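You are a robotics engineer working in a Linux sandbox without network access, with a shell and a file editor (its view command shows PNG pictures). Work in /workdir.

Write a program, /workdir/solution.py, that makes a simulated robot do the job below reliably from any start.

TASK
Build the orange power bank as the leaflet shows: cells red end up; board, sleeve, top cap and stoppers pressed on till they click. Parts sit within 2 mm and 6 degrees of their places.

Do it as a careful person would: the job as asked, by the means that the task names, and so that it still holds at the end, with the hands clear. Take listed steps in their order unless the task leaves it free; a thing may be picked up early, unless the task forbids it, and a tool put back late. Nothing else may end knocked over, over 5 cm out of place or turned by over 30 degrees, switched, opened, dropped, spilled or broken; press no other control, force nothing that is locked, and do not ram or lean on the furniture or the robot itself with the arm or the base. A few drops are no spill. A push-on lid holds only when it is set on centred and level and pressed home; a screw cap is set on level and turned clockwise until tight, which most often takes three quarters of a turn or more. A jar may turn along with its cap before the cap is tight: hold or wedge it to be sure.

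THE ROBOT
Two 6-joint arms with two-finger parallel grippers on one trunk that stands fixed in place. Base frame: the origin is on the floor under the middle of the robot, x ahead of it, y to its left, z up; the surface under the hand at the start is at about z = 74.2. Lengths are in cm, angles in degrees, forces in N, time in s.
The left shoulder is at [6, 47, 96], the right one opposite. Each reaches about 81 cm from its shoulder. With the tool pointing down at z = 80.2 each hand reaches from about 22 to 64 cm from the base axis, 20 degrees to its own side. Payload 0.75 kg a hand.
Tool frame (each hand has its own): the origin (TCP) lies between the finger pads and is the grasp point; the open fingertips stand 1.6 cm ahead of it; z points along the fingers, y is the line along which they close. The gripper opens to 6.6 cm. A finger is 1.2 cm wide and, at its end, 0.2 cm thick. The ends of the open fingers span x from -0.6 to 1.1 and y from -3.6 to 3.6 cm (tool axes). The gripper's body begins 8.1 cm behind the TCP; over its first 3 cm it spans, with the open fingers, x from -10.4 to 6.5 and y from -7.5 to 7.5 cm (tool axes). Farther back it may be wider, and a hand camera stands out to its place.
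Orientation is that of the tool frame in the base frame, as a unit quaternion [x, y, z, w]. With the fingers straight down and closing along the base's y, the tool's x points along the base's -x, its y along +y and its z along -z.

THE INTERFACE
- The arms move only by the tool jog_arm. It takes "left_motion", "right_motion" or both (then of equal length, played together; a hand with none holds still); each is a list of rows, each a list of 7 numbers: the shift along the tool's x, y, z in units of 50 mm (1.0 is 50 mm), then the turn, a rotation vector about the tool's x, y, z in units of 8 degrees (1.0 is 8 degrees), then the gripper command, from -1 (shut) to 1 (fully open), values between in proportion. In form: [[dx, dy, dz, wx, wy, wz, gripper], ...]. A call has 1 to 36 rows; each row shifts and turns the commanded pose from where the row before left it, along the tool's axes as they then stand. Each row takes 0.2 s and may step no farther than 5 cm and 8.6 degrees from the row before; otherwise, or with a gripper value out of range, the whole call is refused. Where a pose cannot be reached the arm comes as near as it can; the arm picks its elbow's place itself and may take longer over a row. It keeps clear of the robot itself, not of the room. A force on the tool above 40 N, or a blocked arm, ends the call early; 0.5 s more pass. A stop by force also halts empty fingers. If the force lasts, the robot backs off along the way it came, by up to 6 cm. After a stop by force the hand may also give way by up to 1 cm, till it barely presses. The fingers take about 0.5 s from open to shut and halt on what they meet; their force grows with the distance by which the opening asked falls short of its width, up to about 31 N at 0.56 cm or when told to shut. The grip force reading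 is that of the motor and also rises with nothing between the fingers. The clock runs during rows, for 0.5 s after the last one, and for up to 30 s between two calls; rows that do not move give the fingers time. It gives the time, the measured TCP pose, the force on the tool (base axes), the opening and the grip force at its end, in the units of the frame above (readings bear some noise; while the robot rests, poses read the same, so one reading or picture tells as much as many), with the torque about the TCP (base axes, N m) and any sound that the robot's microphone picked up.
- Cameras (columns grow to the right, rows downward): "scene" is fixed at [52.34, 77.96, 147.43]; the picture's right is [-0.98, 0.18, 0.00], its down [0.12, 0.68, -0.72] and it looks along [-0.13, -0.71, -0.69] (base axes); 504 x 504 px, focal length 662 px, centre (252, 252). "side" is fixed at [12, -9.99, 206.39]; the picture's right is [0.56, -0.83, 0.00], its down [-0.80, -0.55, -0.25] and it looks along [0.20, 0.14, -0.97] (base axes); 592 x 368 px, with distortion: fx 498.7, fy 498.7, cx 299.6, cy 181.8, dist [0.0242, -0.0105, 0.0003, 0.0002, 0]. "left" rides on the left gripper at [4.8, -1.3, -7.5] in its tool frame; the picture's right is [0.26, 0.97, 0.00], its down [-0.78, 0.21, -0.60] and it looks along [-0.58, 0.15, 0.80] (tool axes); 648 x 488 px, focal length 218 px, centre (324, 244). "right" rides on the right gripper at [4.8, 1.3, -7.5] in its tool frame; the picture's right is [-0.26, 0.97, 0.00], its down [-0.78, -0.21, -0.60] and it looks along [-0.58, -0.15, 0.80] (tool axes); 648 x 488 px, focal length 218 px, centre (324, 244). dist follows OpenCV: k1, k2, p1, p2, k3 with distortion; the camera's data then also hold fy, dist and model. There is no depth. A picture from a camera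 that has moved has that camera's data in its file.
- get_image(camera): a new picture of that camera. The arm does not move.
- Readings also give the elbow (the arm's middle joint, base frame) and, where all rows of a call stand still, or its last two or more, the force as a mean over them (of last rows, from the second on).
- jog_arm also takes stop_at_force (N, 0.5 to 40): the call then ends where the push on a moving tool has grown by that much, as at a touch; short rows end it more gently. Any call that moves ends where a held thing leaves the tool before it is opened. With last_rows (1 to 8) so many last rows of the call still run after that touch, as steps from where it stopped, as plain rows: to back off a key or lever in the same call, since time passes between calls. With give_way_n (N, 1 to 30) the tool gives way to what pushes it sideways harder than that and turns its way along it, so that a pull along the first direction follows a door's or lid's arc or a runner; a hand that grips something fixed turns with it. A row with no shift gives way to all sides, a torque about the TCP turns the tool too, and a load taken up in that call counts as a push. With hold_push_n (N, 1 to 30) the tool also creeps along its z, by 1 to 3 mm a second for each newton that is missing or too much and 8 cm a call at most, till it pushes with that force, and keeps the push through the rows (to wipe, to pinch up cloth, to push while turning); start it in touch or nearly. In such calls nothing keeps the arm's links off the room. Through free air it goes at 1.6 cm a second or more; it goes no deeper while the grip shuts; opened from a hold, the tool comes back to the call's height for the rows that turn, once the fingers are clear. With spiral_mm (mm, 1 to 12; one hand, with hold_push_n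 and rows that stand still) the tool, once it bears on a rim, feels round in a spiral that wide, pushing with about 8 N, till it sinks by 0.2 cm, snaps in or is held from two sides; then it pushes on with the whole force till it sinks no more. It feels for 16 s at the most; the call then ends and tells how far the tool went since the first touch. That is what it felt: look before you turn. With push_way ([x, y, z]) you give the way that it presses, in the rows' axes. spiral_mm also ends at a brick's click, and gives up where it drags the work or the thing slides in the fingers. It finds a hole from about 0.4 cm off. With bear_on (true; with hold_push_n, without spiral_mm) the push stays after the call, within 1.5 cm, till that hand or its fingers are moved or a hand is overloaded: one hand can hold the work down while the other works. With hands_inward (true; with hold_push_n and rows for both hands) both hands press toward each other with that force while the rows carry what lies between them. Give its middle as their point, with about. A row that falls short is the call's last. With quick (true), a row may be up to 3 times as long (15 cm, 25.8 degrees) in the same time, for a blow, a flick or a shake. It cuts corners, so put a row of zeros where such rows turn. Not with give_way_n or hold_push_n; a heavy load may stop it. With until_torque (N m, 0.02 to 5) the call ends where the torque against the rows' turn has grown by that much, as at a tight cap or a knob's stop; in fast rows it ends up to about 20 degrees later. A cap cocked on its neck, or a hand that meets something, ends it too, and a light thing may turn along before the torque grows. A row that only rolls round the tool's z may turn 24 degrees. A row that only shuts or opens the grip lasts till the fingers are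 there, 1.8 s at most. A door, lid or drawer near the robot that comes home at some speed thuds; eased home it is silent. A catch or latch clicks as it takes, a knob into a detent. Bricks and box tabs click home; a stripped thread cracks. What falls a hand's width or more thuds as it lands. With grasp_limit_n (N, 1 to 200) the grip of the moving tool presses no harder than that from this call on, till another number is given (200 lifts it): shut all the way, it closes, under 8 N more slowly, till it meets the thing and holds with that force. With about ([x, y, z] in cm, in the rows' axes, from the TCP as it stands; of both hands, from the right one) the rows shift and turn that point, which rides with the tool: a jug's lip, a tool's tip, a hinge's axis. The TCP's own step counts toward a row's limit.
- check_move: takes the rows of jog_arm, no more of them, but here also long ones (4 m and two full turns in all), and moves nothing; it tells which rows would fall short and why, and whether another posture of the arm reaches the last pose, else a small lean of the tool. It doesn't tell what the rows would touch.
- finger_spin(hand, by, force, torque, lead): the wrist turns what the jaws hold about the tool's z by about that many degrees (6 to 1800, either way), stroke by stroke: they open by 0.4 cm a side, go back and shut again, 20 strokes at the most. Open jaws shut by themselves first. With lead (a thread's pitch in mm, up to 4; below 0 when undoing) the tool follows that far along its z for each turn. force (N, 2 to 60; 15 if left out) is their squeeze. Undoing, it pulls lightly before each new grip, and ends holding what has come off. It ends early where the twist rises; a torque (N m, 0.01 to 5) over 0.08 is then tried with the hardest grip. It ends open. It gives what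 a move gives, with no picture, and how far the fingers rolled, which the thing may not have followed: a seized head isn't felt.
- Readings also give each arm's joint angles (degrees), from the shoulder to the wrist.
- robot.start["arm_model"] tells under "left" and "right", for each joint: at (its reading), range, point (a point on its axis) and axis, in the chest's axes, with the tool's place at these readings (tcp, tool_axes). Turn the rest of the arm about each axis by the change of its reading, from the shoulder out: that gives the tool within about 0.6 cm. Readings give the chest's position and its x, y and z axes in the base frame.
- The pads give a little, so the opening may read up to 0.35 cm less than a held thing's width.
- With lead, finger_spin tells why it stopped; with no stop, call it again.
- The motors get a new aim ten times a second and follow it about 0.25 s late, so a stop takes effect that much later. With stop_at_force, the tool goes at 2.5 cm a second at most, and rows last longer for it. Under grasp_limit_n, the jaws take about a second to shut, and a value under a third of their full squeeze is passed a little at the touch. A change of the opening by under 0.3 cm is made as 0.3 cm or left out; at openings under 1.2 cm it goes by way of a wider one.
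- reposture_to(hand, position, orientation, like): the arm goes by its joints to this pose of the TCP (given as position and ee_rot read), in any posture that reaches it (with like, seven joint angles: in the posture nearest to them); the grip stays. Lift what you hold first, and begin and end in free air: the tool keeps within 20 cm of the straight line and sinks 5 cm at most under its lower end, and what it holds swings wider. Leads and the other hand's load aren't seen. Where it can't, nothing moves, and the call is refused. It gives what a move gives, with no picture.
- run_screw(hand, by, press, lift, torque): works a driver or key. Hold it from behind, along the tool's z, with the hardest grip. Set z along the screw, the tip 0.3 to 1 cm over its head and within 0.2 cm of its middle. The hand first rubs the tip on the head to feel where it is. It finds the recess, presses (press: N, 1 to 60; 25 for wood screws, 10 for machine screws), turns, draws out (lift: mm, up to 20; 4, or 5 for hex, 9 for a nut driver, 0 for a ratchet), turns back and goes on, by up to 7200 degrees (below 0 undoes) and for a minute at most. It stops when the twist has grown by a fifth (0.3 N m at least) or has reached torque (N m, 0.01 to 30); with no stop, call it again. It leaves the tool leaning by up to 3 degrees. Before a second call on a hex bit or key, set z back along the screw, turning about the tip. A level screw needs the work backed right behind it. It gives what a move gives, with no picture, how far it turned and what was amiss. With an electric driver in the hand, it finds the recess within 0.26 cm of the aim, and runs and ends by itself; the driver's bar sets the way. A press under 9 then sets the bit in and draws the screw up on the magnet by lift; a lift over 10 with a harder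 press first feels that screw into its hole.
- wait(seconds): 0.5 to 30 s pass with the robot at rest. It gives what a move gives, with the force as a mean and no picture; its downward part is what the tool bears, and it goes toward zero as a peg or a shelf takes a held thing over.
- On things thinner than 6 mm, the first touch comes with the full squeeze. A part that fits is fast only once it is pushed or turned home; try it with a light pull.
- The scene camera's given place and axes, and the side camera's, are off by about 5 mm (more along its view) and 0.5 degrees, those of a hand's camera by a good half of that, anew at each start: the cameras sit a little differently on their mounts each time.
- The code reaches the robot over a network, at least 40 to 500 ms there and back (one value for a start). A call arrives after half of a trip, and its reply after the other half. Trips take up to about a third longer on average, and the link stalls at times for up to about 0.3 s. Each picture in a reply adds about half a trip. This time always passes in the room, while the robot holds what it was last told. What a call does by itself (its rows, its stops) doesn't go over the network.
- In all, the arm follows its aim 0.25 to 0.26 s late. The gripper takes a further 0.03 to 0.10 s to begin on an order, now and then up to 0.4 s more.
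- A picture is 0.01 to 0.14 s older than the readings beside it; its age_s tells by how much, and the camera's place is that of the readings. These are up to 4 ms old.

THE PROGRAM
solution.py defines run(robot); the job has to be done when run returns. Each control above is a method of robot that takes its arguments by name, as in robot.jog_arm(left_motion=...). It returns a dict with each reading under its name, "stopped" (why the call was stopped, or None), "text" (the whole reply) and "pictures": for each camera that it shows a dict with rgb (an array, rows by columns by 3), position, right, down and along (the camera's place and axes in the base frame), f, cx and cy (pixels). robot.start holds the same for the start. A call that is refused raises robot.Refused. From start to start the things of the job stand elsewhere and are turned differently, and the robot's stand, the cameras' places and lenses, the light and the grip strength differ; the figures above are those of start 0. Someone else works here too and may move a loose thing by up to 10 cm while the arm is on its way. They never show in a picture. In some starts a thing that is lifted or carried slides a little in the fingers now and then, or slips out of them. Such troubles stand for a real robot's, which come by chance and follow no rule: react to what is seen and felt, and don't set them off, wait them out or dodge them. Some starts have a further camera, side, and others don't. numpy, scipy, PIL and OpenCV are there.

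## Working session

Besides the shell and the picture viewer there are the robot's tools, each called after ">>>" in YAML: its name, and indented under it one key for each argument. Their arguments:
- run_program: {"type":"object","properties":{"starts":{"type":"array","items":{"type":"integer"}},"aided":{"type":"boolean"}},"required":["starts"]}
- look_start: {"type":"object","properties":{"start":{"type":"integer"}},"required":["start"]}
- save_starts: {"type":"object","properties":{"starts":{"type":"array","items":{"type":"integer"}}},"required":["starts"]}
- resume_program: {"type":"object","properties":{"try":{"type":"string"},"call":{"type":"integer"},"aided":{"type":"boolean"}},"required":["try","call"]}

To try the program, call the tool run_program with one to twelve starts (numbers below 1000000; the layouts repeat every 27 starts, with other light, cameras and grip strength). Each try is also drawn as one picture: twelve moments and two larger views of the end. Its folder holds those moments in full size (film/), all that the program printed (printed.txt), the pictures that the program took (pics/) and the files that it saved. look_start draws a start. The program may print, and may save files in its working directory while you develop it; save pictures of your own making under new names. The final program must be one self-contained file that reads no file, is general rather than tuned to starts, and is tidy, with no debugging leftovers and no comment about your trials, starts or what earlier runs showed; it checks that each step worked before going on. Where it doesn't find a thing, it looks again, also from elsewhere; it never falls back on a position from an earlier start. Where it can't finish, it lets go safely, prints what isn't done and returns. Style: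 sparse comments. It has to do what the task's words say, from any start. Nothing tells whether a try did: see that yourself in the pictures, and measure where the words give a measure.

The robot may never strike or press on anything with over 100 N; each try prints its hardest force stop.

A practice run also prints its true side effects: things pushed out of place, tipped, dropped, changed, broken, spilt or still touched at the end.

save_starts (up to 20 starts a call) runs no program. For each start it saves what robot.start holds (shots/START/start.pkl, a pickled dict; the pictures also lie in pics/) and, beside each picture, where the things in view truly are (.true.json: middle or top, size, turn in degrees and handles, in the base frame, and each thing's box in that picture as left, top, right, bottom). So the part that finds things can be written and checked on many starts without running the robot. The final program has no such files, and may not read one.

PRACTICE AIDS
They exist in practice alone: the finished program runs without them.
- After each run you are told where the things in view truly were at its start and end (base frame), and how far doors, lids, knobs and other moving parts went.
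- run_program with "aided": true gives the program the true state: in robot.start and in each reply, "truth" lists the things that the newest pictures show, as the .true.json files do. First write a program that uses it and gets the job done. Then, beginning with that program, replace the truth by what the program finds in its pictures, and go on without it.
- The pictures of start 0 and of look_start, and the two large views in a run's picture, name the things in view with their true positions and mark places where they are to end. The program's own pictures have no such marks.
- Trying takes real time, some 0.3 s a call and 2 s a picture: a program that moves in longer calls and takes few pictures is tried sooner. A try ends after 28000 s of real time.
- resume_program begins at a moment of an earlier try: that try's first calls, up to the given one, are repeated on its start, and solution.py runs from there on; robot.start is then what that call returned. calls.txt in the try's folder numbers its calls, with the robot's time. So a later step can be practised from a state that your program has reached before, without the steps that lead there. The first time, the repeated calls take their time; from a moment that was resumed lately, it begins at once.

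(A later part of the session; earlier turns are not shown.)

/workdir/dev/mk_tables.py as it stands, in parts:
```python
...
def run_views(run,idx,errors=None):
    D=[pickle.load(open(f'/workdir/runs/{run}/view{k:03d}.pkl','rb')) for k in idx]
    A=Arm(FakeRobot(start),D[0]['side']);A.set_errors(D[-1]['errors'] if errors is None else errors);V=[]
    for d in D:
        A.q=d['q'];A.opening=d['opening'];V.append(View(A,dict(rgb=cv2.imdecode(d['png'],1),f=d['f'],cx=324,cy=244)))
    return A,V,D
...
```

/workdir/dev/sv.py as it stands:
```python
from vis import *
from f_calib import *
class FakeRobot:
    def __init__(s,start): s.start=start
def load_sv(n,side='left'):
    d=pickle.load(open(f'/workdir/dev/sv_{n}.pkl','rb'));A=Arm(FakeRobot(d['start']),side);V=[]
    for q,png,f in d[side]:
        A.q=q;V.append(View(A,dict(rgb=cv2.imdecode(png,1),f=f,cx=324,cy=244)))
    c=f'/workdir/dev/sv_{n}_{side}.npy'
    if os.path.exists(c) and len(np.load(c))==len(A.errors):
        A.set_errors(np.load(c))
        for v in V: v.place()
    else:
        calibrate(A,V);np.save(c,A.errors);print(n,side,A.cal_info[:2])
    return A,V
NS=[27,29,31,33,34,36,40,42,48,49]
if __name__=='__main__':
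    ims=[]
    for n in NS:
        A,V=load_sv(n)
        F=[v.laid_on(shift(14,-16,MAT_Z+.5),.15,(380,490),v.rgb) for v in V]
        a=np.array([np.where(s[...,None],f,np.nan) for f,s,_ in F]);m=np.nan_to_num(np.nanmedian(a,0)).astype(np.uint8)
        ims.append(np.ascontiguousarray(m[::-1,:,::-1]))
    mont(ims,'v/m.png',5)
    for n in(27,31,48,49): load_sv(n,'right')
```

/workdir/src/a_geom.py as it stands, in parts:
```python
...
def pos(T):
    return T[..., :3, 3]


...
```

```bash
cd /workdir && cat src/j_task.py
```

```text
from i_table import *  #DEV


# ---------------------------------------------------------------- the job

# Per step: the part, its seat on the carrier, how far above the seat it first has to fit,
# how far above it clears the stack, and whether it clicks.
Step = collections.namedtuple("Step", "name shape seat entry above clicks")
STEPS = ([Step("carrier", CARRIER, np.eye(4), 0, 0, False)]
         + [Step(f"cell {k + 1}", CELL, shift(*HOLES[hole], 0.48), 1.92, 1.92, False)
            for k, hole in enumerate((1, 0, 2, 4, 3, 5))]
         + [Step("contact frame", FRAME, shift(z=6.5), 0.5, 0.5, False),
            Step("board", BOARD, shift(z=7.5), 0.25, 0.25, True),
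            Step("sleeve", SLEEVE, shift(z=0.5), 6.85, 8.7, True),
            Step("top cap", CAP, shift(z=8.7), 0.45, 0.45, True)]
         + [Step(f"stopper {k + 1}", STOPPER, shift(*port, 9.2), 0.5, 0.5, True) for k, port in enumerate(PORTS)])
# What each part is lined up with.
GUIDES = {CELL: (CARRIER, CELL), FRAME: (CARRIER, CELL), BOARD: (FRAME,), SLEEVE: (FRAME, BOARD),
          CAP: (SLEEVE,), STOPPER: (CAP, SLEEVE)}
# How the fingertips push on each part: their opening, the height of the face, and their yaws.
PUSHES = {CELL: (0, 6.5, range(0, 360, 45)), FRAME: (2.2, 0.8, (0, 180)), BOARD: (2.2, 0.16, (0, 180)),
          SLEEVE: (5.9, 8.7, (35, 145, 215, 325)), CAP: (3.0, 1.0, (0, 180)), STOPPER: (0, 1.2, (90, 270))}


def seats_of(step):
    """The seat, turned in all the ways in which the part looks the same."""
    return step.seat @ turn(2, np.arange(0, 360, 15 if step.shape is CELL else 180) * DEG)


class Builder:
    def __init__(self, robot):
        self.table = Table()
        self.left, self.right = (Hand(robot, side, self.table) for side in ("left", "right"))
        self.hand = self.right
        self.first_views = []
        self.right_ready = False

    def use(self, hand):
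        if hand is not self.hand:
            self.hand.park()
            self.hand = hand
        return hand

    def prepare(self):
        """Calibrates the left arm and finds the parts."""
        table, hand = self.table, self.use(self.left)
        for lift in (0, 4, 8):
            views = hand.survey(lift * DEG)
            self.first_views += views
            try:
                calibrate(hand, self.first_views)
            except Failed:
                continue
            table.parts = []
            table.find_room(views)
            for shape in (SLEEVE, CELL, CARRIER, CAP):
                table.find(shape, views)
            if len(table.parts) >= 5:
                recalibrate(hand, self.first_views, table.parts)
                table.levelled = True
                table.update(views)
                return self.check_stoppers()
        raise Failed("the parts were not found")

    def check_stoppers(self):
        """Has a close look at each stopper that is in doubt, and seeks another where one proves false."""
        for _ in range(6):
            for part in [part for part in self.table.loose(STOPPER) if not part.checked][:1]:
                self.table.inspect(part, self.use(self.left).look_round(pos(part.middle), 4.0, 4))
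                self.table.find(STOPPER, self.table.views)

    def fetch(self, shape):
        """The loose parts of this shape. Where there are none, it looks for them again."""
        for lift in (6, 9, 12, None):
            if shape is STOPPER:
                self.check_stoppers()
            if self.table.loose(shape):
                return self.table.loose(shape)
            if lift:
                self.table.update(self.use(self.left).survey(lift * DEG))
        raise Failed(f"no {shape.name} is to be found")

    def plan_install(self, step, part, pose):
        return plan_move(self.left, Part(part.shape, pose), self.table.stack @ seats_of(step), self.table.solids(part),
                         True, {CELL: (0, 0.6, 1.25), STOPPER: (0, 0.15)}.get(step.shape, (0,)))

    def spots_for(self, hand, part):
        """Poses in which the hand may put the part down for the left one, and their costs."""
        places, costs = self.table.free_spots(part, [self.left.shoulder] + [hand.shoulder] * (hand is self.right))
        if not len(places):
            raise Failed("there is no room on the mat")
        index, yaw = grid(range(len(places)), range(0, 360, 15)).T
        lies = [lie @ turn(2, a) for lie in KIT[part.shape].lies for a in (0, np.pi)[:1 + (abs(lie[2, 2]) < 0.5)]]
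        goals = [lying(part.shape, lie, places[index].T, yaw * DEG) for lie in lies]
        solids = self.table.solids(part)
        costs = np.concatenate([costs[index] + prospects(self.left, part.shape, poses, solids) for poses in goals])
        goals = np.concatenate(goals)
        costs += crowding(clearance(goals, [(part.shape.surface, 0.6)], solids))
        for pose in part.dead_ends:
            costs[norm(gap(pose, goals) / np.repeat([6, 25 * DEG], 3)) < 1] = np.inf
        return goals, costs

    def best_move(self, part):
        """The best way to bring a part into easy reach, or to stand it up: the hand, and its plan."""
        best = self.left, Plan(np.inf, None, None)
        for hand, extra in ((self.left, 0), (self.right, 4)):
            if best[1].cost > extra + 4:
                goals, costs = self.spots_for(hand, part)
                plan = plan_move(hand, part, goals, self.table.solids(part), False, goal_costs=costs + extra)
                if plan.cost < best[1].cost:
                    best = hand, plan._replace(goal=goals[plan.goal])
        return best

    def plan_restage(self, part):
        """The best move after which the part stands, or can be stood up."""
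        goals, costs = self.spots_for(self.left, part)
        costs[goals[:, 2, 2] < 0.7] = np.inf
        for _ in range(8):
            hand, plan = self.best_move(part)
            if plan.grasp is None or plan.goal[2, 2] > 0.7 or hand is self.right:
                break
            if plan_move(hand, Part(part.shape, plan.goal), goals, self.table.solids(part), False, goal_costs=costs).goal is not None:
                break
            part.dead_ends.append(plan.goal)
        return hand, plan

    def restage(self, part, hand, plan):
        note("== restage", part.shape.name, hand.side, "%.1f" % plan.cost, pos(part.pose), "->", pos(plan.goal), plan.goal[2, :3], "lean %.0f skew %.0f" % (np.arccos(-(part.pose @ plan.grasp.pose)[2, 2]) / DEG, plan.grasp.skew / DEG))  #DBG
        self.use(hand)
        if hand is self.right and not self.right_ready:
            calibrate(hand, hand.survey(6 * DEG), self.first_views)
            note("   right", hand.cal_info[:2], hand.errors / ERROR_SPREAD)  #DBG
            self.right_ready = True
        else:
            part.dead_ends.append(part.pose)
            hand.pick(part, plan.grasp)
            self.put_away(hand)

    def guides(self, step):
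        return [part for part in self.table.built() if part.shape in GUIDES[step.shape]]

    def see_stack(self, parts, view):
        """Follows the stack where it has slid to, by some of its parts. Tells whether it was seen."""
        shape, pose, others = merged(parts), self.table.stack, self.table.solids(*parts)
        spread = [0.5, 0.5, 0.015, 0.001, 0.001, 0.1]
        result = fit(shape, pose, [view], spread, others, 0.45)
        if result.support < 0.55:
            shifts = grid(span(0.9, 0.1), span(0.9, 0.1), [0])
            result = max(result, locate(shape, variants(shape, pose, span(9, 3)), shifts, 0.1, [view], spread, others),
                         key=merit)
        show(view, shape, result, others, "stack", pose)  #DBG
        if result.support < 0.42 or result.count < 25:
            return False
        self.table.move_stack(result.pose)
        return True

    def lookout(self, step, over):
        """A pose near the one over the seat from which the stack is seen past the held part."""
        hand, shape = self.left, merged(self.guides(step))
        offsets = grid((0, -2, -4, -6), span(8, 4), (0, 2.0, 5.0)) @ turn(2, yaw_of(over))[:3, :3].T
        poses = shift(*offsets.T) @ over
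        room = clearance(poses, hand.clouds(), self.table.solids(hand.held), MAT_Z)
        costs = strain(hand, poses) / 20 + norm(offsets) / 14 + np.interp(room, [0.2, 1.0], [20, 0])
        others = self.table.solids(hand.held, *self.guides(step))
        for k in np.flatnonzero(costs < costs.min() + 2):
            held = [solid.moved(poses[k] @ hand.hold) for solid in hand.held.shape.solids]
            view = hand.view.moved_to(poses[k])
            points, along = edges_in_sight(shape, self.table.stack, view, others + held)[:2]
            ends = view.project(apply(self.table.stack, np.array([points, points + along])))
            costs[k] -= np.log(np.minimum(norm(ends[1] - ends[0]) / 5, 1).sum() + 10)
        return poses[costs.argmin()]

    def enter(self, step, seat):
        """Lines the held part up over its seat and starts it in. Tells whether it sank."""
        hand = self.left
        hand.travel(self.lookout(step, raised(self.table.stack @ seat, step.above + 1.3) @ inv(hand.hold)))
        if not hand.see_held():
            raise Failed(f"the {step.shape.name} is not seen in the fingers")
        if not self.see_stack(self.guides(step), hand.view):
            raise Failed("the stack is not where it was")
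        goal, point = self.table.stack @ seat, pos(hand.hold)
        offsets = grid(span(0.5, 0.5), span(0.5, 0.5), [step.above + 1.5])
        poses = shift(*offsets.T) @ goal @ inv(hand.hold)
        room = clearance(poses, hand.clouds(), self.table.solids(hand.held), enough=0.85)
        hand.travel(poses[(room - norm(offsets[:, :2]) / 10).argmax()], margin=0.6)
        for _ in range(3):
            miss = hand.close_in(raised(goal, step.entry + 0.2) @ inv(hand.hold), point, -UP, 0.09)
            if norm(miss[:2]) < 0.12:
                break
        note("  above", miss)  #DBG
        depth = min(step.entry + 0.1, 0.5)
        miss = hand.nudge(point, pos(raised(goal, step.entry - depth)), learn=0)
        note("  enter", miss, hand.force)  #DBG
        return miss[2] < 0.38

    def lower(self, step, seat):
        """Takes the part down to its seat, or as far as the fingers have room."""
        hand = self.left
        depths = np.arange(0.15, pos(hand.pose @ hand.hold)[2] - pos(self.table.stack @ seat)[2] + 0.15, 0.15)
        if step.shape is CELL and len(depths):
            room = clearance(raised(hand.pose, -depths), hand_clouds(hand.opening + 0.5), self.table.solids(hand.held))
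            depths = depths[np.minimum.accumulate(room) > 0.08]
        if len(depths):
            hand.sink(depths[-1])
        note("  lower", pos(inv(self.table.stack @ seat) @ hand.pose @ hand.hold), hand.force)  #DBG

    def offset(self, step, part):
        """The seat that is turned most like the part, and the part's shift and turn from it."""
        seats = seats_of(step)
        gaps = gap(self.table.stack @ seats, part.pose)
        k = norm(gaps[:, 3:]).argmin()
        return seats[k], gaps[k]

    def is_started(self, step, part):
        """Whether the part is in its seat, if not yet home."""
        off = self.offset(step, part)[1]
        return (norm(off[:2]) < 0.6 and -0.5 < off[2] < max(step.entry - 0.25, 0.36)
                and norm(off[3:5]) < 10 * DEG and abs(off[5]) < 10 * DEG)

    def install(self, step, part, plan):
        hand, seat = self.use(self.left), seats_of(step)[plan.goal]
        note("==", step.name, "%.1f" % plan.cost, pos(part.pose), "lean %.0f" % (np.arccos(-plan.grasp.pose[2, 2]) / DEG), plan.grasp.width, plan.grasp.cost)  #DBG
        hand.pick(part, plan.grasp)
        clicks, level = hand.clicks, MAT_Z + seat[2, 3]
        for _ in range(5):
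            if self.enter(step, seat):
                self.lower(step, seat)
                hand.see_held()
                note("  seen", self.offset(step, part)[1] / np.r_[1, 1, 1, DEG, DEG, DEG])  #DBG
                if hand.clicks > clicks or self.is_started(step, part):
                    break
            hand.line(raised(hand.pose, level + step.entry + 1 - pos(hand.pose @ hand.hold)[2]))
        else:
            raise Failed(f"the {step.shape.name} does not go in")
        if step.clicks:
            part.home = hand.press(pos(hand.hold), level - 0.3, 28, lambda: hand.clicks > clicks)
        else:
            part.home = pos(part.pose)[2] < level + 0.2
        hand.release(0.6 if step.shape is CELL else 1.2)
        self.see_placed(step, part)

    def see_placed(self, step, part):
        """Checks that the part is in its seat, once the fingers are off it."""
        view, others = self.left.look(), self.table.solids(part)
        socketed = step.shape in (CELL, STOPPER)
        if socketed:
            self.see_stack(self.guides(step), view)
        seat, off = self.offset(step, part)
        pose = self.table.stack @ seat
        heights = [0] if part.home else np.arange(0, max(off[2], 0) + 0.1, 0.1)
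        result = locate(step.shape, [pose], grid(span(0.6, 0.1), span(0.6, 0.1), heights), 0.1, [view],
                        [0.3, 0.3, 0.02] + [0.04 if step.shape is CELL or not part.home else 0.002] * 2 + [0.1], others)
        show(view, part.shape, result, others, "placed", pose)  #DBG
        seen = result.support > 0.45
        part.pose = result.pose if seen else pose
        if socketed and norm(gap(pose, part.pose)[:2]) < 0.45:
            part.pose = raised(pose, max(pos(part.pose)[2] - pos(pose)[2], 0))
        if not seen and not (part.home and step.clicks):
            part.home = False
            raise Failed(f"the {step.shape.name} is not seen in its seat")

    def push(self, step, part, force):
        """Pushes the part home with the fingertips, and feels how high it stands."""
        hand, (opening, face, yaws) = self.use(self.left), PUSHES[step.shape]
        poses = placed(*apply(part.pose, face * UP)[0], yaw_of(part.pose) + np.array(yaws) * DEG) @ DOWN @ shift(*-TIP)
        goal = poses[(strain(hand, poses) + norm(gap(hand.pose, poses)[:, 3:]) / 5).argmin()]
        level, clicks = MAT_Z + step.seat[2, 3] + face, hand.clicks
        hand.set_grip(opening)
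        hand.travel(raised(goal, 2.2), margin=0.5)
        hand.close_in(raised(goal, 0.6), TIP, -UP)
        hand.sink(hand.place_of(TIP)[2] - level + 0.1)
        hand.press(TIP, level - 0.3, force, lambda: hand.clicks > clicks)
        height = hand.place_of(TIP)[2] - level
        note("  pushed %.2f" % height, hand.force, hand.clicks - clicks)  #DBG
        part.home = hand.clicks > clicks or -0.3 < height < (0.1 if step.clicks and force > 30 else -1 if step.clicks else 0.3)
        hand.line(raised(hand.pose, 2))
        hand.grip = WIDE
        hand.line(raised(hand.pose, 1.5))
        self.see_placed(step, part)

    def finish(self, step, part):
        """Gets a part that is in its seat home."""
        for force in (28, 35) if step.clicks else (16, 28):
            if not part.home:
                self.push(step, part, force)
        if part.home:
            part.seat = self.offset(step, part)[0]
            self.table.move_stack(self.table.stack if step.shape in (CELL, STOPPER) else part.pose @ inv(part.seat))
        return part.home

    def remoteness(self, pose):
        """How far a place is from where the left hand works best."""
        return abs(norm((pos(pose) - self.left.shoulder)[:2]) - EASY_REACH)

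    def set_carrier(self):
        """The carrier stays where it is unless the left hand cannot work there with ease."""
        carrier = self.fetch(CARRIER)[0]
        if self.remoteness(carrier.pose) > 12 and carrier.moves < 4:
            hand, plan = self.plan_restage(carrier)
            if plan.grasp is not None and self.remoteness(plan.goal) < self.remoteness(carrier.pose) - 3:
                self.restage(carrier, hand, plan)
                return False
        carrier.seat = np.eye(4)
        self.table.move_stack(carrier.pose)
        return True

    def advance(self, step):
        """Takes the step one move further. Tells whether it is done."""
        if step.shape is CARRIER:
            return self.set_carrier()
        parts = self.fetch(step.shape)
        if any((part.home or self.is_started(step, part)) and self.finish(step, part) for part in parts):
            return True
        plans = [(self.plan_install(step, part, part.pose), part) for part in parts]
        for direct, part in sorted(plans, key=lambda entry: entry[0].cost):
            if direct.cost > 8:
                hand, plan = self.plan_restage(part)
                if plan.grasp is not None and (direct.grasp is None or
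                                               plan.cost + self.plan_install(step, part, plan.goal).cost < direct.cost):
                    self.restage(part, hand, plan)
                    return False
            if direct.grasp is not None:
                self.install(step, part, direct)
                return False
        raise Failed(f"the {step.shape.name} cannot be reached")

    def recover(self, step):
        """Looks at what has happened round the hand, and puts down what it still holds."""
        hand, table = self.hand, self.table
        place = np.r_[hand.place_of(TIP)[:2], MAT_Z + 1]
        if hand.held and not hand.see_held() and not hand.pinching():
            hand.held = None
        hand.line(raised(hand.pose, 2.5))
        if not hand.held:
            hand.set_grip(WIDE)
        for part in table.loose(STOPPER):
            part.checked = False
        table.update(hand.look_round(place, 13, 4), hand.held)
        if hand.held:
            self.put_away(hand)

    def put_away(self, hand):
        """Puts the held part down where it can best be taken up again, given how it sits in the fingers."""
        part = hand.held
        for _ in range(3):
            goals, costs = self.spots_for(hand, part)
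            if hand.grasp.skew:
                costs[norm(goals[:, 2, :3] - part.pose[2, :3]) > 0.5] = np.inf
            k = best_goal(hand, goals @ inv(hand.hold), hand.opening, costs, self.table.solids(part))[1]
            note("  put", k is not None and (pos(goals[k]), goals[k][2, :3]))  #DBG
            if k is not None and hand.put_down(goals[k]):
                return
        raise Failed(f"the {part.shape.name} cannot be put down")

    def do(self, step):
        trouble, troubled = "it did not go home", False
        for _ in range(14):
            try:
                if troubled:
                    self.recover(step)
                troubled = False
                if self.advance(step):
                    return
            except Failed as failure:
                trouble, troubled = failure, True
                note("!! ", step.name, failure); failing(self)  #DBG
        raise Failed(trouble)

    def clear_away(self):
        for action in ([self.put_away] if self.hand.held else []) + [Hand.park]:
            try:
                action(self.hand)
            except Failed as failure:
                print(f"While clearing the hand: {failure}.")


def run(robot):
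    builder, done = Builder(robot), 0
    try:
        builder.prepare()
        checkpoint(builder, 0)  #DBG
        for step in STEPS:
            builder.do(step)
            done += 1
            checkpoint(builder, done)  #DBG
        print("The power bank is built.")
    except Failed as failure:
        print(f"Stopped: {failure}. Not done: {', '.join(step.name for step in STEPS[done:])}.")
    builder.clear_away()
def checkpoint(builder, done): pass  #DBG
def failing(builder): pass  #DBG
```

```bash
cd /workdir && cat lg; cat build.py; ls runs | tail -12; ls dev; W=170 ./lg runs/028_start122 "==|!!|put|TEXT" 80
```

```text
#!/bin/bash
# lg run from [lines]
sed -n "/$2/,\$p" runs/$1/log.txt | grep -vE "there\?|^ \[|inspect1" | sed -E 's/ bias.*//; s/; the commanded pose.*//' | cut -c1-${W:-150} | head -${3:-40}
import re,glob,sys
dbg='dbg' in sys.argv
out=[]
for f in sorted(glob.glob('src/[a-j]_*.py')):
    for l in open(f).read().splitlines():
        if l.endswith('#DEV'): continue
        if l.endswith('#DBG') and not dbg: continue
        out.append(l)
s='\n'.join(out)+'\n'
s=re.sub(r'\n{4,}','\n\n\n',s)
if dbg:
    s="import sys; sys.path.insert(0,'/workdir/dev')\nfrom harness import *\n"+s+'''
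_run=run
def run(robot):
    global PX
    PX=Proxy(robot); t0=time.process_time()
    try: _run(PX)
    except SystemExit as e: print(e)
    finally: print('END calls',PX.n,'t',PX.last.get('t'),'cpu %.0f'%(time.process_time()-t0))
FAILS=[0]
def failing(builder):
    FAILS[0]+=1; note('   at call',PX.n)
    if FAILS[0]>=%d or PX.n>%d: raise SystemExit('too many failures')
def checkpoint(builder, done):
    note('#### done',done,'call',PX.n,'t',PX.last.get('t'));tb=builder.table
    if done==0: pickle.dump((builder.left.errors,tb.mat,tb.grey,[(s.pose,s.half,s.radius) for s in tb.room],[(s.pose,s.half,s.radius) for s in tb.foams],[(p.shape.name,p.pose) for p in tb.parts]),open('table.pkl','wb'))
'''.replace('>=%d','>='+sys.argv[2]).replace('>%d','>'+sys.argv[3])
open('solution.py','w').write(s)
print(len(s.splitlines()),'lines')
027_start0
027_start10
027_start14
027_start15
027_start2
027_start7
028_start108
028_start110
028_start118
028_start122
028_start123
028_start129
__pycache__
a1.py
an1.py
an2.py
an3.py
an4.py
an5.py
an6.py
an7.py
an8.py
an9.py
cal1.py
cov.py
d1.py
d2.py
d3.py
d4.py
d5.py
det_27.pkl
det_29.pkl
det_31.pkl
det_33.pkl
det_34.pkl
det_36.pkl
det_40.pkl
det_42.pkl
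det_48.pkl
det_49.pkl
dims.py
ed.py
fing.py
gt_27.pkl
gt_29.pkl
gt_31.pkl
gt_33.pkl
gt_34.pkl
gt_36.pkl
gt_40.pkl
gt_42.pkl
gt_48.pkl
gt_49.pkl
harness.py
kin0.py
lagfit.py
m2.py
meas.py
mk_tables.py
p2.py
p3.py
p4.py
plan_test.py
proto.py
pt2.py
q1.py
q2.py
q3.py
q4.py
r1.py
r2.py
r3.py
raw.py
reach.py
replay.py
sfm.py
sv.py
sv_27.pkl
sv_27_left.npy
sv_29.pkl
sv_29_left.npy
sv_31.pkl
sv_31_left.npy
sv_33.pkl
sv_33_left.npy
sv_34.pkl
sv_34_left.npy
sv_36.pkl
sv_36_left.npy
sv_40.pkl
sv_40_left.npy
sv_42.pkl
sv_42_left.npy
sv_48.pkl
sv_48_left.npy
sv_49.pkl
sv_49_left.npy
svy.py
t1.pkl
t1.py
t2.py
t3.py
t4.py
t5.py
tab_0.pkl
tab_1.pkl
tab_10.pkl
tab_13.pkl
tab_14.pkl
tab_15.pkl
tab_2.pkl
tab_21.pkl
tab_22.pkl
tab_4.pkl
tab_6.pkl
tab_7.pkl
tab_9.pkl
truth.pkl
vis.py
vw.pysed: can't read runs/runs/028_start122/log.txt: No such file or directory
```

```bash
cd /workdir && W=170 ./lg runs/028_start129 "==|!!|put|TEXT" 80; W=170 ./lg runs/028_start108 "==|!!|put|TEXT" 80
```

```text
sed: can't read runs/runs/028_start129/log.txt: No such file or directory
sed: can't read runs/runs/028_start108/log.txt: No such file or directory
```

```bash
cd /workdir && grep -nE "==|!!|  put|TEXT" runs/028_start122/log.txt | cut -c1-190 | tail -42; echo; grep -nE "==|!!|  put|TEXT" runs/028_start129/log.txt | cut -c1-190
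```

```text
36:== cell 1 0.8 [35.07 28.14 74.19] lean 0 1.8 0.0
51:== cell 2 1.6 [52.73 30.26 74.2 ] lean 0 1.8 0.0
66:== cell 3 1.5 [53.01 35.7  74.2 ] lean 0 1.8 0.0
81:== cell 4 1.6 [30.86 32.52 74.2 ] lean 6 1.8 0.0
96:== cell 5 4.2 [30.15 37.58 74.2 ] lean 12 1.8 0.0
111:== cell 6 5.0 [55.68 12.39 74.19] lean 18 1.8 0.0
131:== contact frame 3.2 [52.56 19.41 74.18] lean 0 4.7 0.0
145:== board 1.9 [30.28 16.11 74.92] lean 0 4.7 0.0
157:   TEXT heard: snap
161:== restage sleeve left 14.8 [47.47  8.38 76.8 ] -> [41.15  5.45 74.2 ] [0. 0. 1.] lean 38 skew 0
166:  put (array([41.15,  5.45, 74.2 ]), array([0., 0., 1.]))
169:!!  sleeve the sleeve is not where it was
177:== restage sleeve left 38.9 [39.77  3.26 76.85] -> [27.65 10.1  76.8 ] [0. 1. 0.] lean 32 skew 0
182:  put (array([27.65, 10.1 , 76.8 ]), array([0., 1., 0.]))
183:   TEXT left hand out of reach, approached as far as the arm can: row 21 (row 21: the arm would meet the robot's body; short by 0.8 cm and 0.0 degrees)
184:!!  sleeve the arm was stopped on its way
187:   TEXT heard: thud | stopped in row 25 (left hand): the held thing left the tool; the commanded pose is now the measured one
188:!!  sleeve the arm was stopped on its way
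207:== restage sleeve left 43.5 [29.62 23.31 77.75] -> [28.47 36.18 76.8 ] [0. 1. 0.] lean 26 skew 10
212:  put (array([29.52, 35.75, 76.8 ]), array([0., 1., 0.]))
215:== restage sleeve left 15.7 [30.01 36.95 76.87] -> [39.65  3.95 74.2 ] [0. 0. 1.] lean 38 skew 0
220:  put (array([39.65,  3.95, 74.2 ]), array([0., 0., 1.]))
223:== sleeve 3.9 [39.74  3.86 74.22] lean 6 5.2 0.0
230:!!  sleeve the stack is not where it was
241:  put (array([41.15,  5.45, 74.2 ]), array([0., 0., 1.]))
244:== sleeve 3.8 [41.2   5.48 74.18] lean 6 5.2 0.0
251:!!  sleeve the stack is not where it was

58:== restage carrier left 3.5 [47.46  6.84 74.2 ] -> [41.  14.6 74.2] [0. 0. 1.] lean 6 skew 0
63:  put (array([41. , 14.6, 74.2]), array([0., 0., 1.]))
67:== cell 1 0.8 [38.03 30.57 74.2 ] lean 0 1.8 0.0
82:== cell 2 1.4 [37.23 22.31 74.19] lean 0 1.8 0.0
97:== cell 3 1.7 [47.06 30.15 74.19] lean 6 1.8 0.0
112:== cell 4 1.8 [43.62 38.57 74.2 ] lean 6 1.8 0.0
131:== cell 5 4.2 [26.67 34.85 74.2 ] lean 12 1.8 0.0
150:== cell 6 6.6 [46.94 -5.64 74.2 ] lean 24 1.8 0.0
155:   TEXT stopped in row 4 (left hand): the held thing left the tool; the commanded pose is now the measured one
156:!!  cell 6 the arm was stopped on its way
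167:== cell 6 6.2 [46.71 -4.79 74.18] lean 24 1.8 0.0
188:== contact frame 3.6 [37.87 -2.64 74.18] lean 6 4.7 0.0
190:!!  contact frame the frame is not where it was
200:== contact frame 5.2 [45.73 -1.29 74.25] lean 18 4.7 0.0
214:== restage board left 10.2 [57.77  4.72 74.19] -> [33.5 29.6 74.2] [0. 0. 1.] lean 24 skew 0
219:  put (array([33.5, 29.6, 74.2]), array([0., 0., 1.]))
222:== board 2.5 [33.36 29.45 74.19] lean 0 4.7 0.0
236:   TEXT heard: snap
240:== restage sleeve left 17.9 [60.03 36.55 76.81] -> [32.  32.6 74.2] [0. 0. 1.] lean 32 skew 0
245:  put (array([32. , 32.6, 74.2]), array([0., 0., 1.]))
248:!!  sleeve the sleeve is not where it was
256:== restage sleeve left 14.8 [31.21 28.38 76.98] -> [32.  32.6 74.2] [0. 0. 1.] lean 45 skew 0
261:  put (array([32. , 32.6, 74.2]), array([0., 0., 1.]))
264:== sleeve 3.6 [32.21 32.63 74.33] lean 0 5.2 0.0
286:   TEXT heard: snap
290:== top cap 6.0 [26.96 22.54 74.21] lean 0 5.2 0.0
297:   TEXT stopped in row 9 (left hand): the held thing left the tool; the commanded pose is now the measured one
298:!!  top cap the arm was stopped on its way
323:== restage cap right 16.0 [ 46.09 -13.29  73.91] -> [39.5 -1.9 74.2] [0. 0. 1.] lean 3 skew 0
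325:== restage cap right 15.8 [ 46.09 -13.29  73.91] -> [39.5 -1.9 74.2] [0. 0. 1.] lean 3 skew 0
327:!!  top cap the cap is not where it was
```

```bash
cd /workdir && W=170 ./lg 028_start108 "== stopper 2" 60; cat dev/harness.py dev/vw.py dev/mk_tables.py
```

```text
== stopper 2 4.7 [42.14 -4.01 74.13] lean 12 1.0 0.0
  see stopper #111 [ 0.02  0.04 -0.01] [ 0.  -0.1 -0. ] 0.85 53
  grip [ 0.05  0.06 -0.01] [ 0.33 -0.02  0.  ] 0.83 33.2
  held stopper #112 [ 0.02 -0.02  0.1 ] [-1.8 -1.  -0.1] 0.79 16
  held stopper #113 [-0.01  0.01  0.01] [2.2 0.5 0. ] 0.71 15
  stack stack #113 [ 0.05 -0.01  0.02] [0.1 0.  0.8] 0.74 130
  above [ 0.08 -0.02  0.13]
  enter [0.05 0.01 0.24] [-7.8  1.9  4.2]
  lower [ 0.1  -0.07  0.22] [ 0.1  0.2 13.5]
  held stopper #114 [-0.02 -0.   -0.03] [2.3 0.8 0.1] 0.98 13
  seen [ 0.09 -0.02  0.19  2.27  0.93  0.73]
   push 6 [-0.8  0.8 16.1] [ 0.02 -0.04 -0.  ] 0.49 4
   push 12 [-0.6 -0.3 19.6] [ 0.01 -0.02 -0.01] 0.48 4
   push 18 [ 1.5  0.  24.8] [-0.01  0.01 -0.1 ] 0.40 4
   push 21 [ 1.1 -0.6 28.4] [-0.03  0.02 -0.11] 0.39 4
   TEXT heard: snap
  stack stack #115 [ 0.12 -0.05  0.02] [0.  0.  0.2] 0.80 137
  placed stopper #115 [-0.03 -0.05  0.  ] [-0.7 -0.1  0.1] 0.90 49
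   push 6 [ 1.  -0.9 15.1] [-0.01  0.01 -0.02] 0.42 5
   push 12 [ 1.9 -1.3 23.6] [ 0.02 -0.01 -0.04] 0.41 5
   push 16 [ 0.2 -0.7 25.5] [ 0.01  0.02 -0.03] 0.42 5
   push 19 [ 3.7 -3.  28.7] [ 0.01  0.03 -0.03] 0.42 5
  pushed 0.16 [ 3.7 -2.1  0. ] 0
  stack stack #116 [ 0.03 -0.    0.02] [ 0.  0. -0.] 0.76 123
  placed stopper #116 [-0.04 -0.04  0.  ] [ 0.3 -0.3  0.9] 0.90 52
   push 6 [ 0.4 -0.8 16.9] [-0.02  0.01  0.02] 0.45 5
   push 12 [ 1.6  0.8 21.9] [-0.01  0.   -0.  ] 0.43 5
   push 18 [ 1.9 -0.5 27.1] [-0.01  0.03 -0.01] 0.43 5
   push 24 [ 3.  -1.2 35.7] [-0.01  0.04 -0.03] 0.41 5
  pushed 0.15 [ 0.6 -0.9 -0.4] 0
  stack stack #117 [ 0.03 -0.03  0.01] [0.  0.  0.2] 0.79 123
  placed stopper #117 [-0.03 -0.04  0.  ] [-0.   0.5 -0.2] 0.89 52
== stopper 2 4.6 [32.33 33.44 83.4 ] lean 0 1.8 0.0
  see stopper #118 [-0.01 -0.04  0.01] [ 0.1 -0.2  0.6] 0.92 52
  grip [-0.01  0.01  0.05] [-0.12  0.11  0.1 ] 1.68 33.0
  held stopper #119 [0.03 0.01 0.05] [ 1.  -3.1 -0.2] 0.92 33
  held stopper #120 [-0.01 -0.    0.03] [ 0.2 -0.4 -0.1] 0.93 33
  stack stack #120 [-0.42 -0.27  0.  ] [-0.   0.  -3.5] 0.27 98
!!  stopper 2 the stack is not where it was
   at call 524
  held stopper #121 [0.02 0.01 0.01] [ 0.9 -2.8 -0.2] 0.99 25
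     hint stack [34.17 28.63 77.78] [ 0.01 -0.01  1.  ] 0.13 345
     hint stack [18.98 36.33 78.68] [ 0.   -0.04  1.  ] 0.06 445
     hint stack [56.56 28.65 77.81] [0.   0.03 1.  ] 0.20 243
     hint stack [23.03 20.14 77.76] [0.02 0.   1.  ] 0.16 311
  put (array([41.  , 14.75, 74.2 ]), array([0., 0., 1.]))
   TEXT heard: pop
  held stopper #126 [ 0.15  0.03 -0.61] [ 8.2 14.3 -0.2] 0.83 34
  put (array([41.  , 14.75, 74.2 ]), array([0., 0., 1.]))
  held stopper #127 [-0.01  0.    0.01] [-0.  -0.5 -0.2] 0.89 34
  see stopper #128 [-0.27 -0.1  -0.01] [-0.1 -0.4  0.7] 0.89 53
     hint stopper [40.82 14.51 74.79] [-0.02 -0.03  1.  ] 0.81 233
== stopper 2 2.4 [40.83 14.53 74.19] lean 0 1.8 0.0
  see stopper #133 [-0.03  0.01 -0.  ] [-0.  -0.2  0.3] 0.92 52
  grip [ 0.07 -0.05  0.02] [-0.1   0.37 -0.72] 1.62 33.2
  held stopper #134 [-0.01  0.    0.02] [0.9 3.5 0.2] 0.51 34
  held stopper #135 [ 0.04  0.01 -0.  ] [-0.  -0.5  0.3] 0.85 33
  stack stack #135 [ 0.67 -0.6   0.  ] [ 0.   0.  -8.1] 0.32 78
!!  stopper 2 the stack is not where it was
   at call 564
import os; os.environ['OPENBLAS_NUM_THREADS']='1'
import sys; sys.path[:0]=['/workdir/src','/workdir/dev','/workdir']
import pickle,time,numpy as np,cv2
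cv2.setNumThreads(1)
np.set_printoptions(precision=2,suppress=True,linewidth=170)
class Proxy:
    def __init__(s,robot,n=0): s.r=robot;s.n=n;s.start=robot.start;s.Refused=robot.Refused;s.truth=[];s.last=robot.start
    def __getattr__(s,name):
        if name.startswith('__') or name=='r': raise AttributeError(name)
        f=getattr(s.r,name)
        def g(**kw):
            s.n+=1;out=f(**kw);s.last=out if 't' in out else s.last
            if s.n>1100: raise SystemExit('too many calls')
            return out
        return g
    def __getstate__(s): return {'n':s.n}
# usage: vw.py run out cols scale items...   (item: N = raw view, Ntag = dbg picture)
import sys,glob,pickle,cv2,numpy as np
sys.path.insert(0,'/workdir')
from mont import mont
run=glob.glob('/workdir/runs/'+sys.argv[1]+'*')[0];ims=[]
for it in sys.argv[5:]:
    if it.isdigit():
        im=cv2.imdecode(pickle.load(open(f'{run}/view{int(it):03d}.pkl','rb'))['png'],1)[...,::-1].copy()
    else:
        n=''.join(c for c in it if c.isdigit());tag=it[len(n):]
        im=cv2.imread(sorted(glob.glob(f'{run}/dbg_{int(n):03d}_{tag}*'))[0])
    cv2.putText(im,it,(3,18),0,.7,(0,255,255),2);ims.append(im)
mont(ims,'/workdir/v/'+sys.argv[2]+'.png',int(sys.argv[3]),float(sys.argv[4]))
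# builds table pickles (dev/tab_L.pkl) from saved surveys
from sv import *
from j_task import *
import i_table,glob
i_table.note=lambda *a:0
start=pickle.load(open('/workdir/dev/sv_27.pkl','rb'))['start']
def run_views(run,idx,errors=None):
    D=[pickle.load(open(f'/workdir/runs/{run}/view{k:03d}.pkl','rb')) for k in idx]
    A=Arm(FakeRobot(start),D[0]['side']);A.set_errors(D[-1]['errors'] if errors is None else errors);V=[]
    for d in D:
        A.q=d['q'];A.opening=d['opening'];V.append(View(A,dict(rgb=cv2.imdecode(d['png'],1),f=d['f'],cx=324,cy=244)))
    return A,V,D
def save(A,V,n):
    tb=Table();tb.find_room(V)
    for s in (SLEEVE,CELL,CARRIER,CAP): tb.find(s,V)
    recalibrate(A,V,tb.parts);tb.levelled=True;tb.update(V)
    pickle.dump((A.errors,tb.mat,tb.grey,[(s.pose,s.half,s.radius) for s in tb.room],[(s.pose,s.half,s.radius) for s in tb.foams],[(p.shape.name,p.pose) for p in tb.parts]),open(f'/workdir/dev/tab_{n%27}.pkl','wb'));print(n,len(tb.parts),len(tb.foams),tb.mat,flush=True)
if __name__=='__main__':
  for a in sys.argv[1:]:
    if a.isdigit(): save(*load_sv(int(a)),int(a))
    else:
        e=pickle.load(open(f'/workdir/runs/{a}/view015.pkl','rb'))['errors'];save(*run_views(a,range(1,15),e)[:2],int(a.split('start')[1]))
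```

```bash
cd /workdir && sed -n 157,235p runs/028_start122/log.txt | grep -v "there?" | sed -E 's/ bias.*//' | cut -c1-140; ls runs/028_start122 | grep -v -E "^view|^dbg" ; ls runs/028_start122/film
```

```text
   TEXT heard: snap
   push 6 [ 2.4 -1.1 14.7] [-0.1   0.08 -0.15] 0.26 1
  placed board #63 [ 0.03 -0.03 -0.  ] [ 0.  -0.  -0.4] 0.94 132
#### done 9 call 251 t 504.7
== restage sleeve left 14.8 [47.47  8.38 76.8 ] -> [41.15  5.45 74.2 ] [0. 0. 1.] lean 38 skew 0
  see sleeve #64 [-0.03  0.01  0.03] [-0.1 -0.4  0.2] 0.96 82
  grip [0.08 0.14 0.09] [-0.34  0.2   0.15] 0.11 32.9
 [ 0.27  0.8  -0.74 -0.12  0.08  0.42]]
  held sleeve #65 [ 0.36 -0.14 -2.21] [-4.4 33.9 -0.8] 0.68 64
  put (array([41.15,  5.45, 74.2 ]), array([0., 0., 1.]))
  held sleeve #66 [-0.02  0.03 -0.06] [ 0.2  0.1 -0.1] 0.70 64
  see sleeve #67 [0.29 0.94 0.  ] [ 0.1 -0.2  4.9] 0.31 96
!!  sleeve the sleeve is not where it was
   at call 271
     hint sleeve [41.93  7.04 76.84] [ 0.  1. -0.] 0.79 374
== restage sleeve left 38.9 [39.77  3.26 76.85] -> [27.65 10.1  76.8 ] [0. 1. 0.] lean 32 skew 0
  see sleeve #72 [ 0.01 -0.    0.  ] [ 0.1 -0.2 -0.1] 0.96 91
  grip [-0.14  0.21 -0.1 ] [ 0.16 -0.26  0.04] 0.11 33.3
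 [ 0.2   0.8  -0.8   0.04  0.36  0.27]]
  held sleeve #73 [ 0.05  0.11 -0.02] [0.3 0.1 0.6] 0.94 65
  put (array([27.65, 10.1 , 76.8 ]), array([0., 1., 0.]))
   TEXT left hand out of reach, approached as far as the arm can: row 21 (row 21: the arm would meet the robot's body; short by 0.8 cm and 0
!!  sleeve the arm was stopped on its way
   at call 292
  held sleeve #74 [-0.    0.01  0.  ] [-0.2  0.1 -0.2] 0.93 65
   TEXT heard: thud | stopped in row 25 (left hand): the held thing left the tool; the commanded pose is now the measured one
!!  sleeve the arm was stopped on its way
   at call 301
     hint sleeve [24.59 22.7  76.7 ] [-0.04  1.   -0.03] 0.18 148
     hint sleeve [26.29 19.2  77.76] [-1.   -0.01 -0.02] 0.17 97
     hint sleeve [26.84 17.29 78.46] [ 0.01 -0.01  1.  ] 0.19 85
     hint sleeve [20.61 18.27 79.02] [ 0.01 -0.    1.  ] 0.14 155
     hint sleeve [48.81 25.4  78.46] [ 0.   -0.01  1.  ] 0.17 42
     hint sleeve [52.79 26.33 77.82] [-1.   -0.    0.01] 0.24 58
     hint sleeve [60.03 29.58 76.93] [0.01 1.   0.01] 0.14 48
     hint sleeve [25.3  23.15 77.27] [0.01 0.99 0.11] 0.84 446
== restage sleeve left 43.5 [29.62 23.31 77.75] -> [28.47 36.18 76.8 ] [0. 1. 0.] lean 26 skew 10
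  see sleeve #97 [ 0.03 -0.01 -0.01] [-0.4  0.  -0.2] 0.89 82
  grip [ 0.   -0.09  0.02] [ 0.42  0.29 -0.01] 0.14 32.9
 [ 0.07  0.8   0.14 -0.37 -0.03  0.25]]
  held sleeve #98 [-0.19  0.09  0.91] [-2.6  8.2 -1.1] 0.68 23
  put (array([29.52, 35.75, 76.8 ]), array([0., 1., 0.]))
  held sleeve #99 [-0.04 -0.02 -0.03] [ 0.  -0.4  0.4] 0.64 25
  see sleeve #100 [0.56 1.49 0.09] [ 0.1 -0.2 -3.4] 0.95 78
== restage sleeve left 15.7 [30.01 36.95 76.87] -> [39.65  3.95 74.2 ] [0. 0. 1.] lean 38 skew 0
  see sleeve #101 [0.02 0.01 0.01] [0.2 0.  0.1] 0.94 73
  grip [ 0.01  0.05 -0.03] [-0.79 -0.6   0.84] 0.11 33.2
 [-0.36  0.29  0.01 -0.64 -0.02  0.43]]
  held sleeve #102 [0.01 0.01 0.01] [-0.2  0.2  0.1] 0.90 50
  put (array([39.65,  3.95, 74.2 ]), array([0., 0., 1.]))
  held sleeve #103 [-0.01  0.01  0.  ] [ 0.2  0.1 -0.1] 0.99 50
  see sleeve #104 [ 0.01 -0.03  0.02] [ 0.1 -0.3  0.1] 0.99 76
== sleeve 3.9 [39.74  3.86 74.22] lean 6 5.2 0.0
  see sleeve #105 [0.06 0.01 0.02] [ 0.   0.1 -0. ] 0.95 111
  grip [ 0.12  0.21 -0.01] [ 0.02 -0.44  0.22] 5.1 33.3
 [ 0.06  0.54  0.47 -0.49 -0.08  0.4 ]]
  held sleeve #106 [-0.05  0.01 -0.  ] [-0.2  0.7  0.1] 0.92 120
  held sleeve #107 [-0.01 -0.01 -0.02] [ 0.1 -0.1 -0.1] 0.92 120
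  stack stack #107 [0.   0.13 0.  ] [-0.   0.  -2.5] 0.25 235
!!  sleeve the stack is not where it was
   at call 397
  held sleeve #108 [-0.  0. -0.] [ 0. -0.  0.] 0.91 120
calls.txt
film
film.png
log.txt
pics
printed.txt
solution.py
table.pkl
00_0s.png
01_26s.png
02_76s.png
03_121s.png
04_157s.png
05_216s.png
06_273s.png
07_359s.png
08_448s.png
09_594s.png
10_748s.png
11_885s.png
```

```bash
cd /workdir && cat > dev/q5.py <<'EOF'
from mk_tables import *
run='028_start122'
A,V,D=run_views(run,[97,98,99,100,101,102,103,104])
for d,v in zip(D,V):
    print(pos(v.tool), v.tool[:3,2], d['held'])
print([(n,np.round(pos(p),1)) for n,p in D[5]['parts']])
EOF
python dev/q5.py; python dev/vw.py 028_start122 a 3 0.6 96 100 101 102 103 104
```

```text
[30.72 26.76 81.46] [-0.42 -0.09 -0.9 ] None
[28.64 26.67 80.16] [-0.43 -0.09 -0.9 ] 12
[33.02 35.27 78.47] [ 0.11  0.38 -0.92] 12
[32.84 33.72 80.66] [ 0.1   0.37 -0.92] None
[29.81 48.27 79.18] [-0.2  -0.6  -0.77] None
[29.18 46.37 78.5 ] [-0.18 -0.6  -0.78] 12
[40.03  7.9  85.56] [ 0.76  0.2  -0.61] 12
[36.11  6.17 86.51] [ 0.77  0.19 -0.61] None
[('cell', array([40.8, 16.9, 74.7])), ('cell', array([44.3, 19.6, 74.7])), ('cell', array([42.9, 21.4, 74.7])), ('cell', array([42.6, 18.3, 74.7])), ('cell', array([39.5, 18.6, 74.7])), ('cell', array([41.2, 20. , 74.7])), ('carrier', array([41.9, 19.1, 74.2])), ('cap', array([52.4, 45.8, 74.2])), ('frame', array([41.9, 19.1, 80.7])), ('board', array([41.9, 19.1, 81.7])), ('stopper', array([25.1, 33.5, 74.3])), ('stopper', array([27.8,  6. , 74.2])), ('sleeve', array([30.1, 36.8, 79.2]))]
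```

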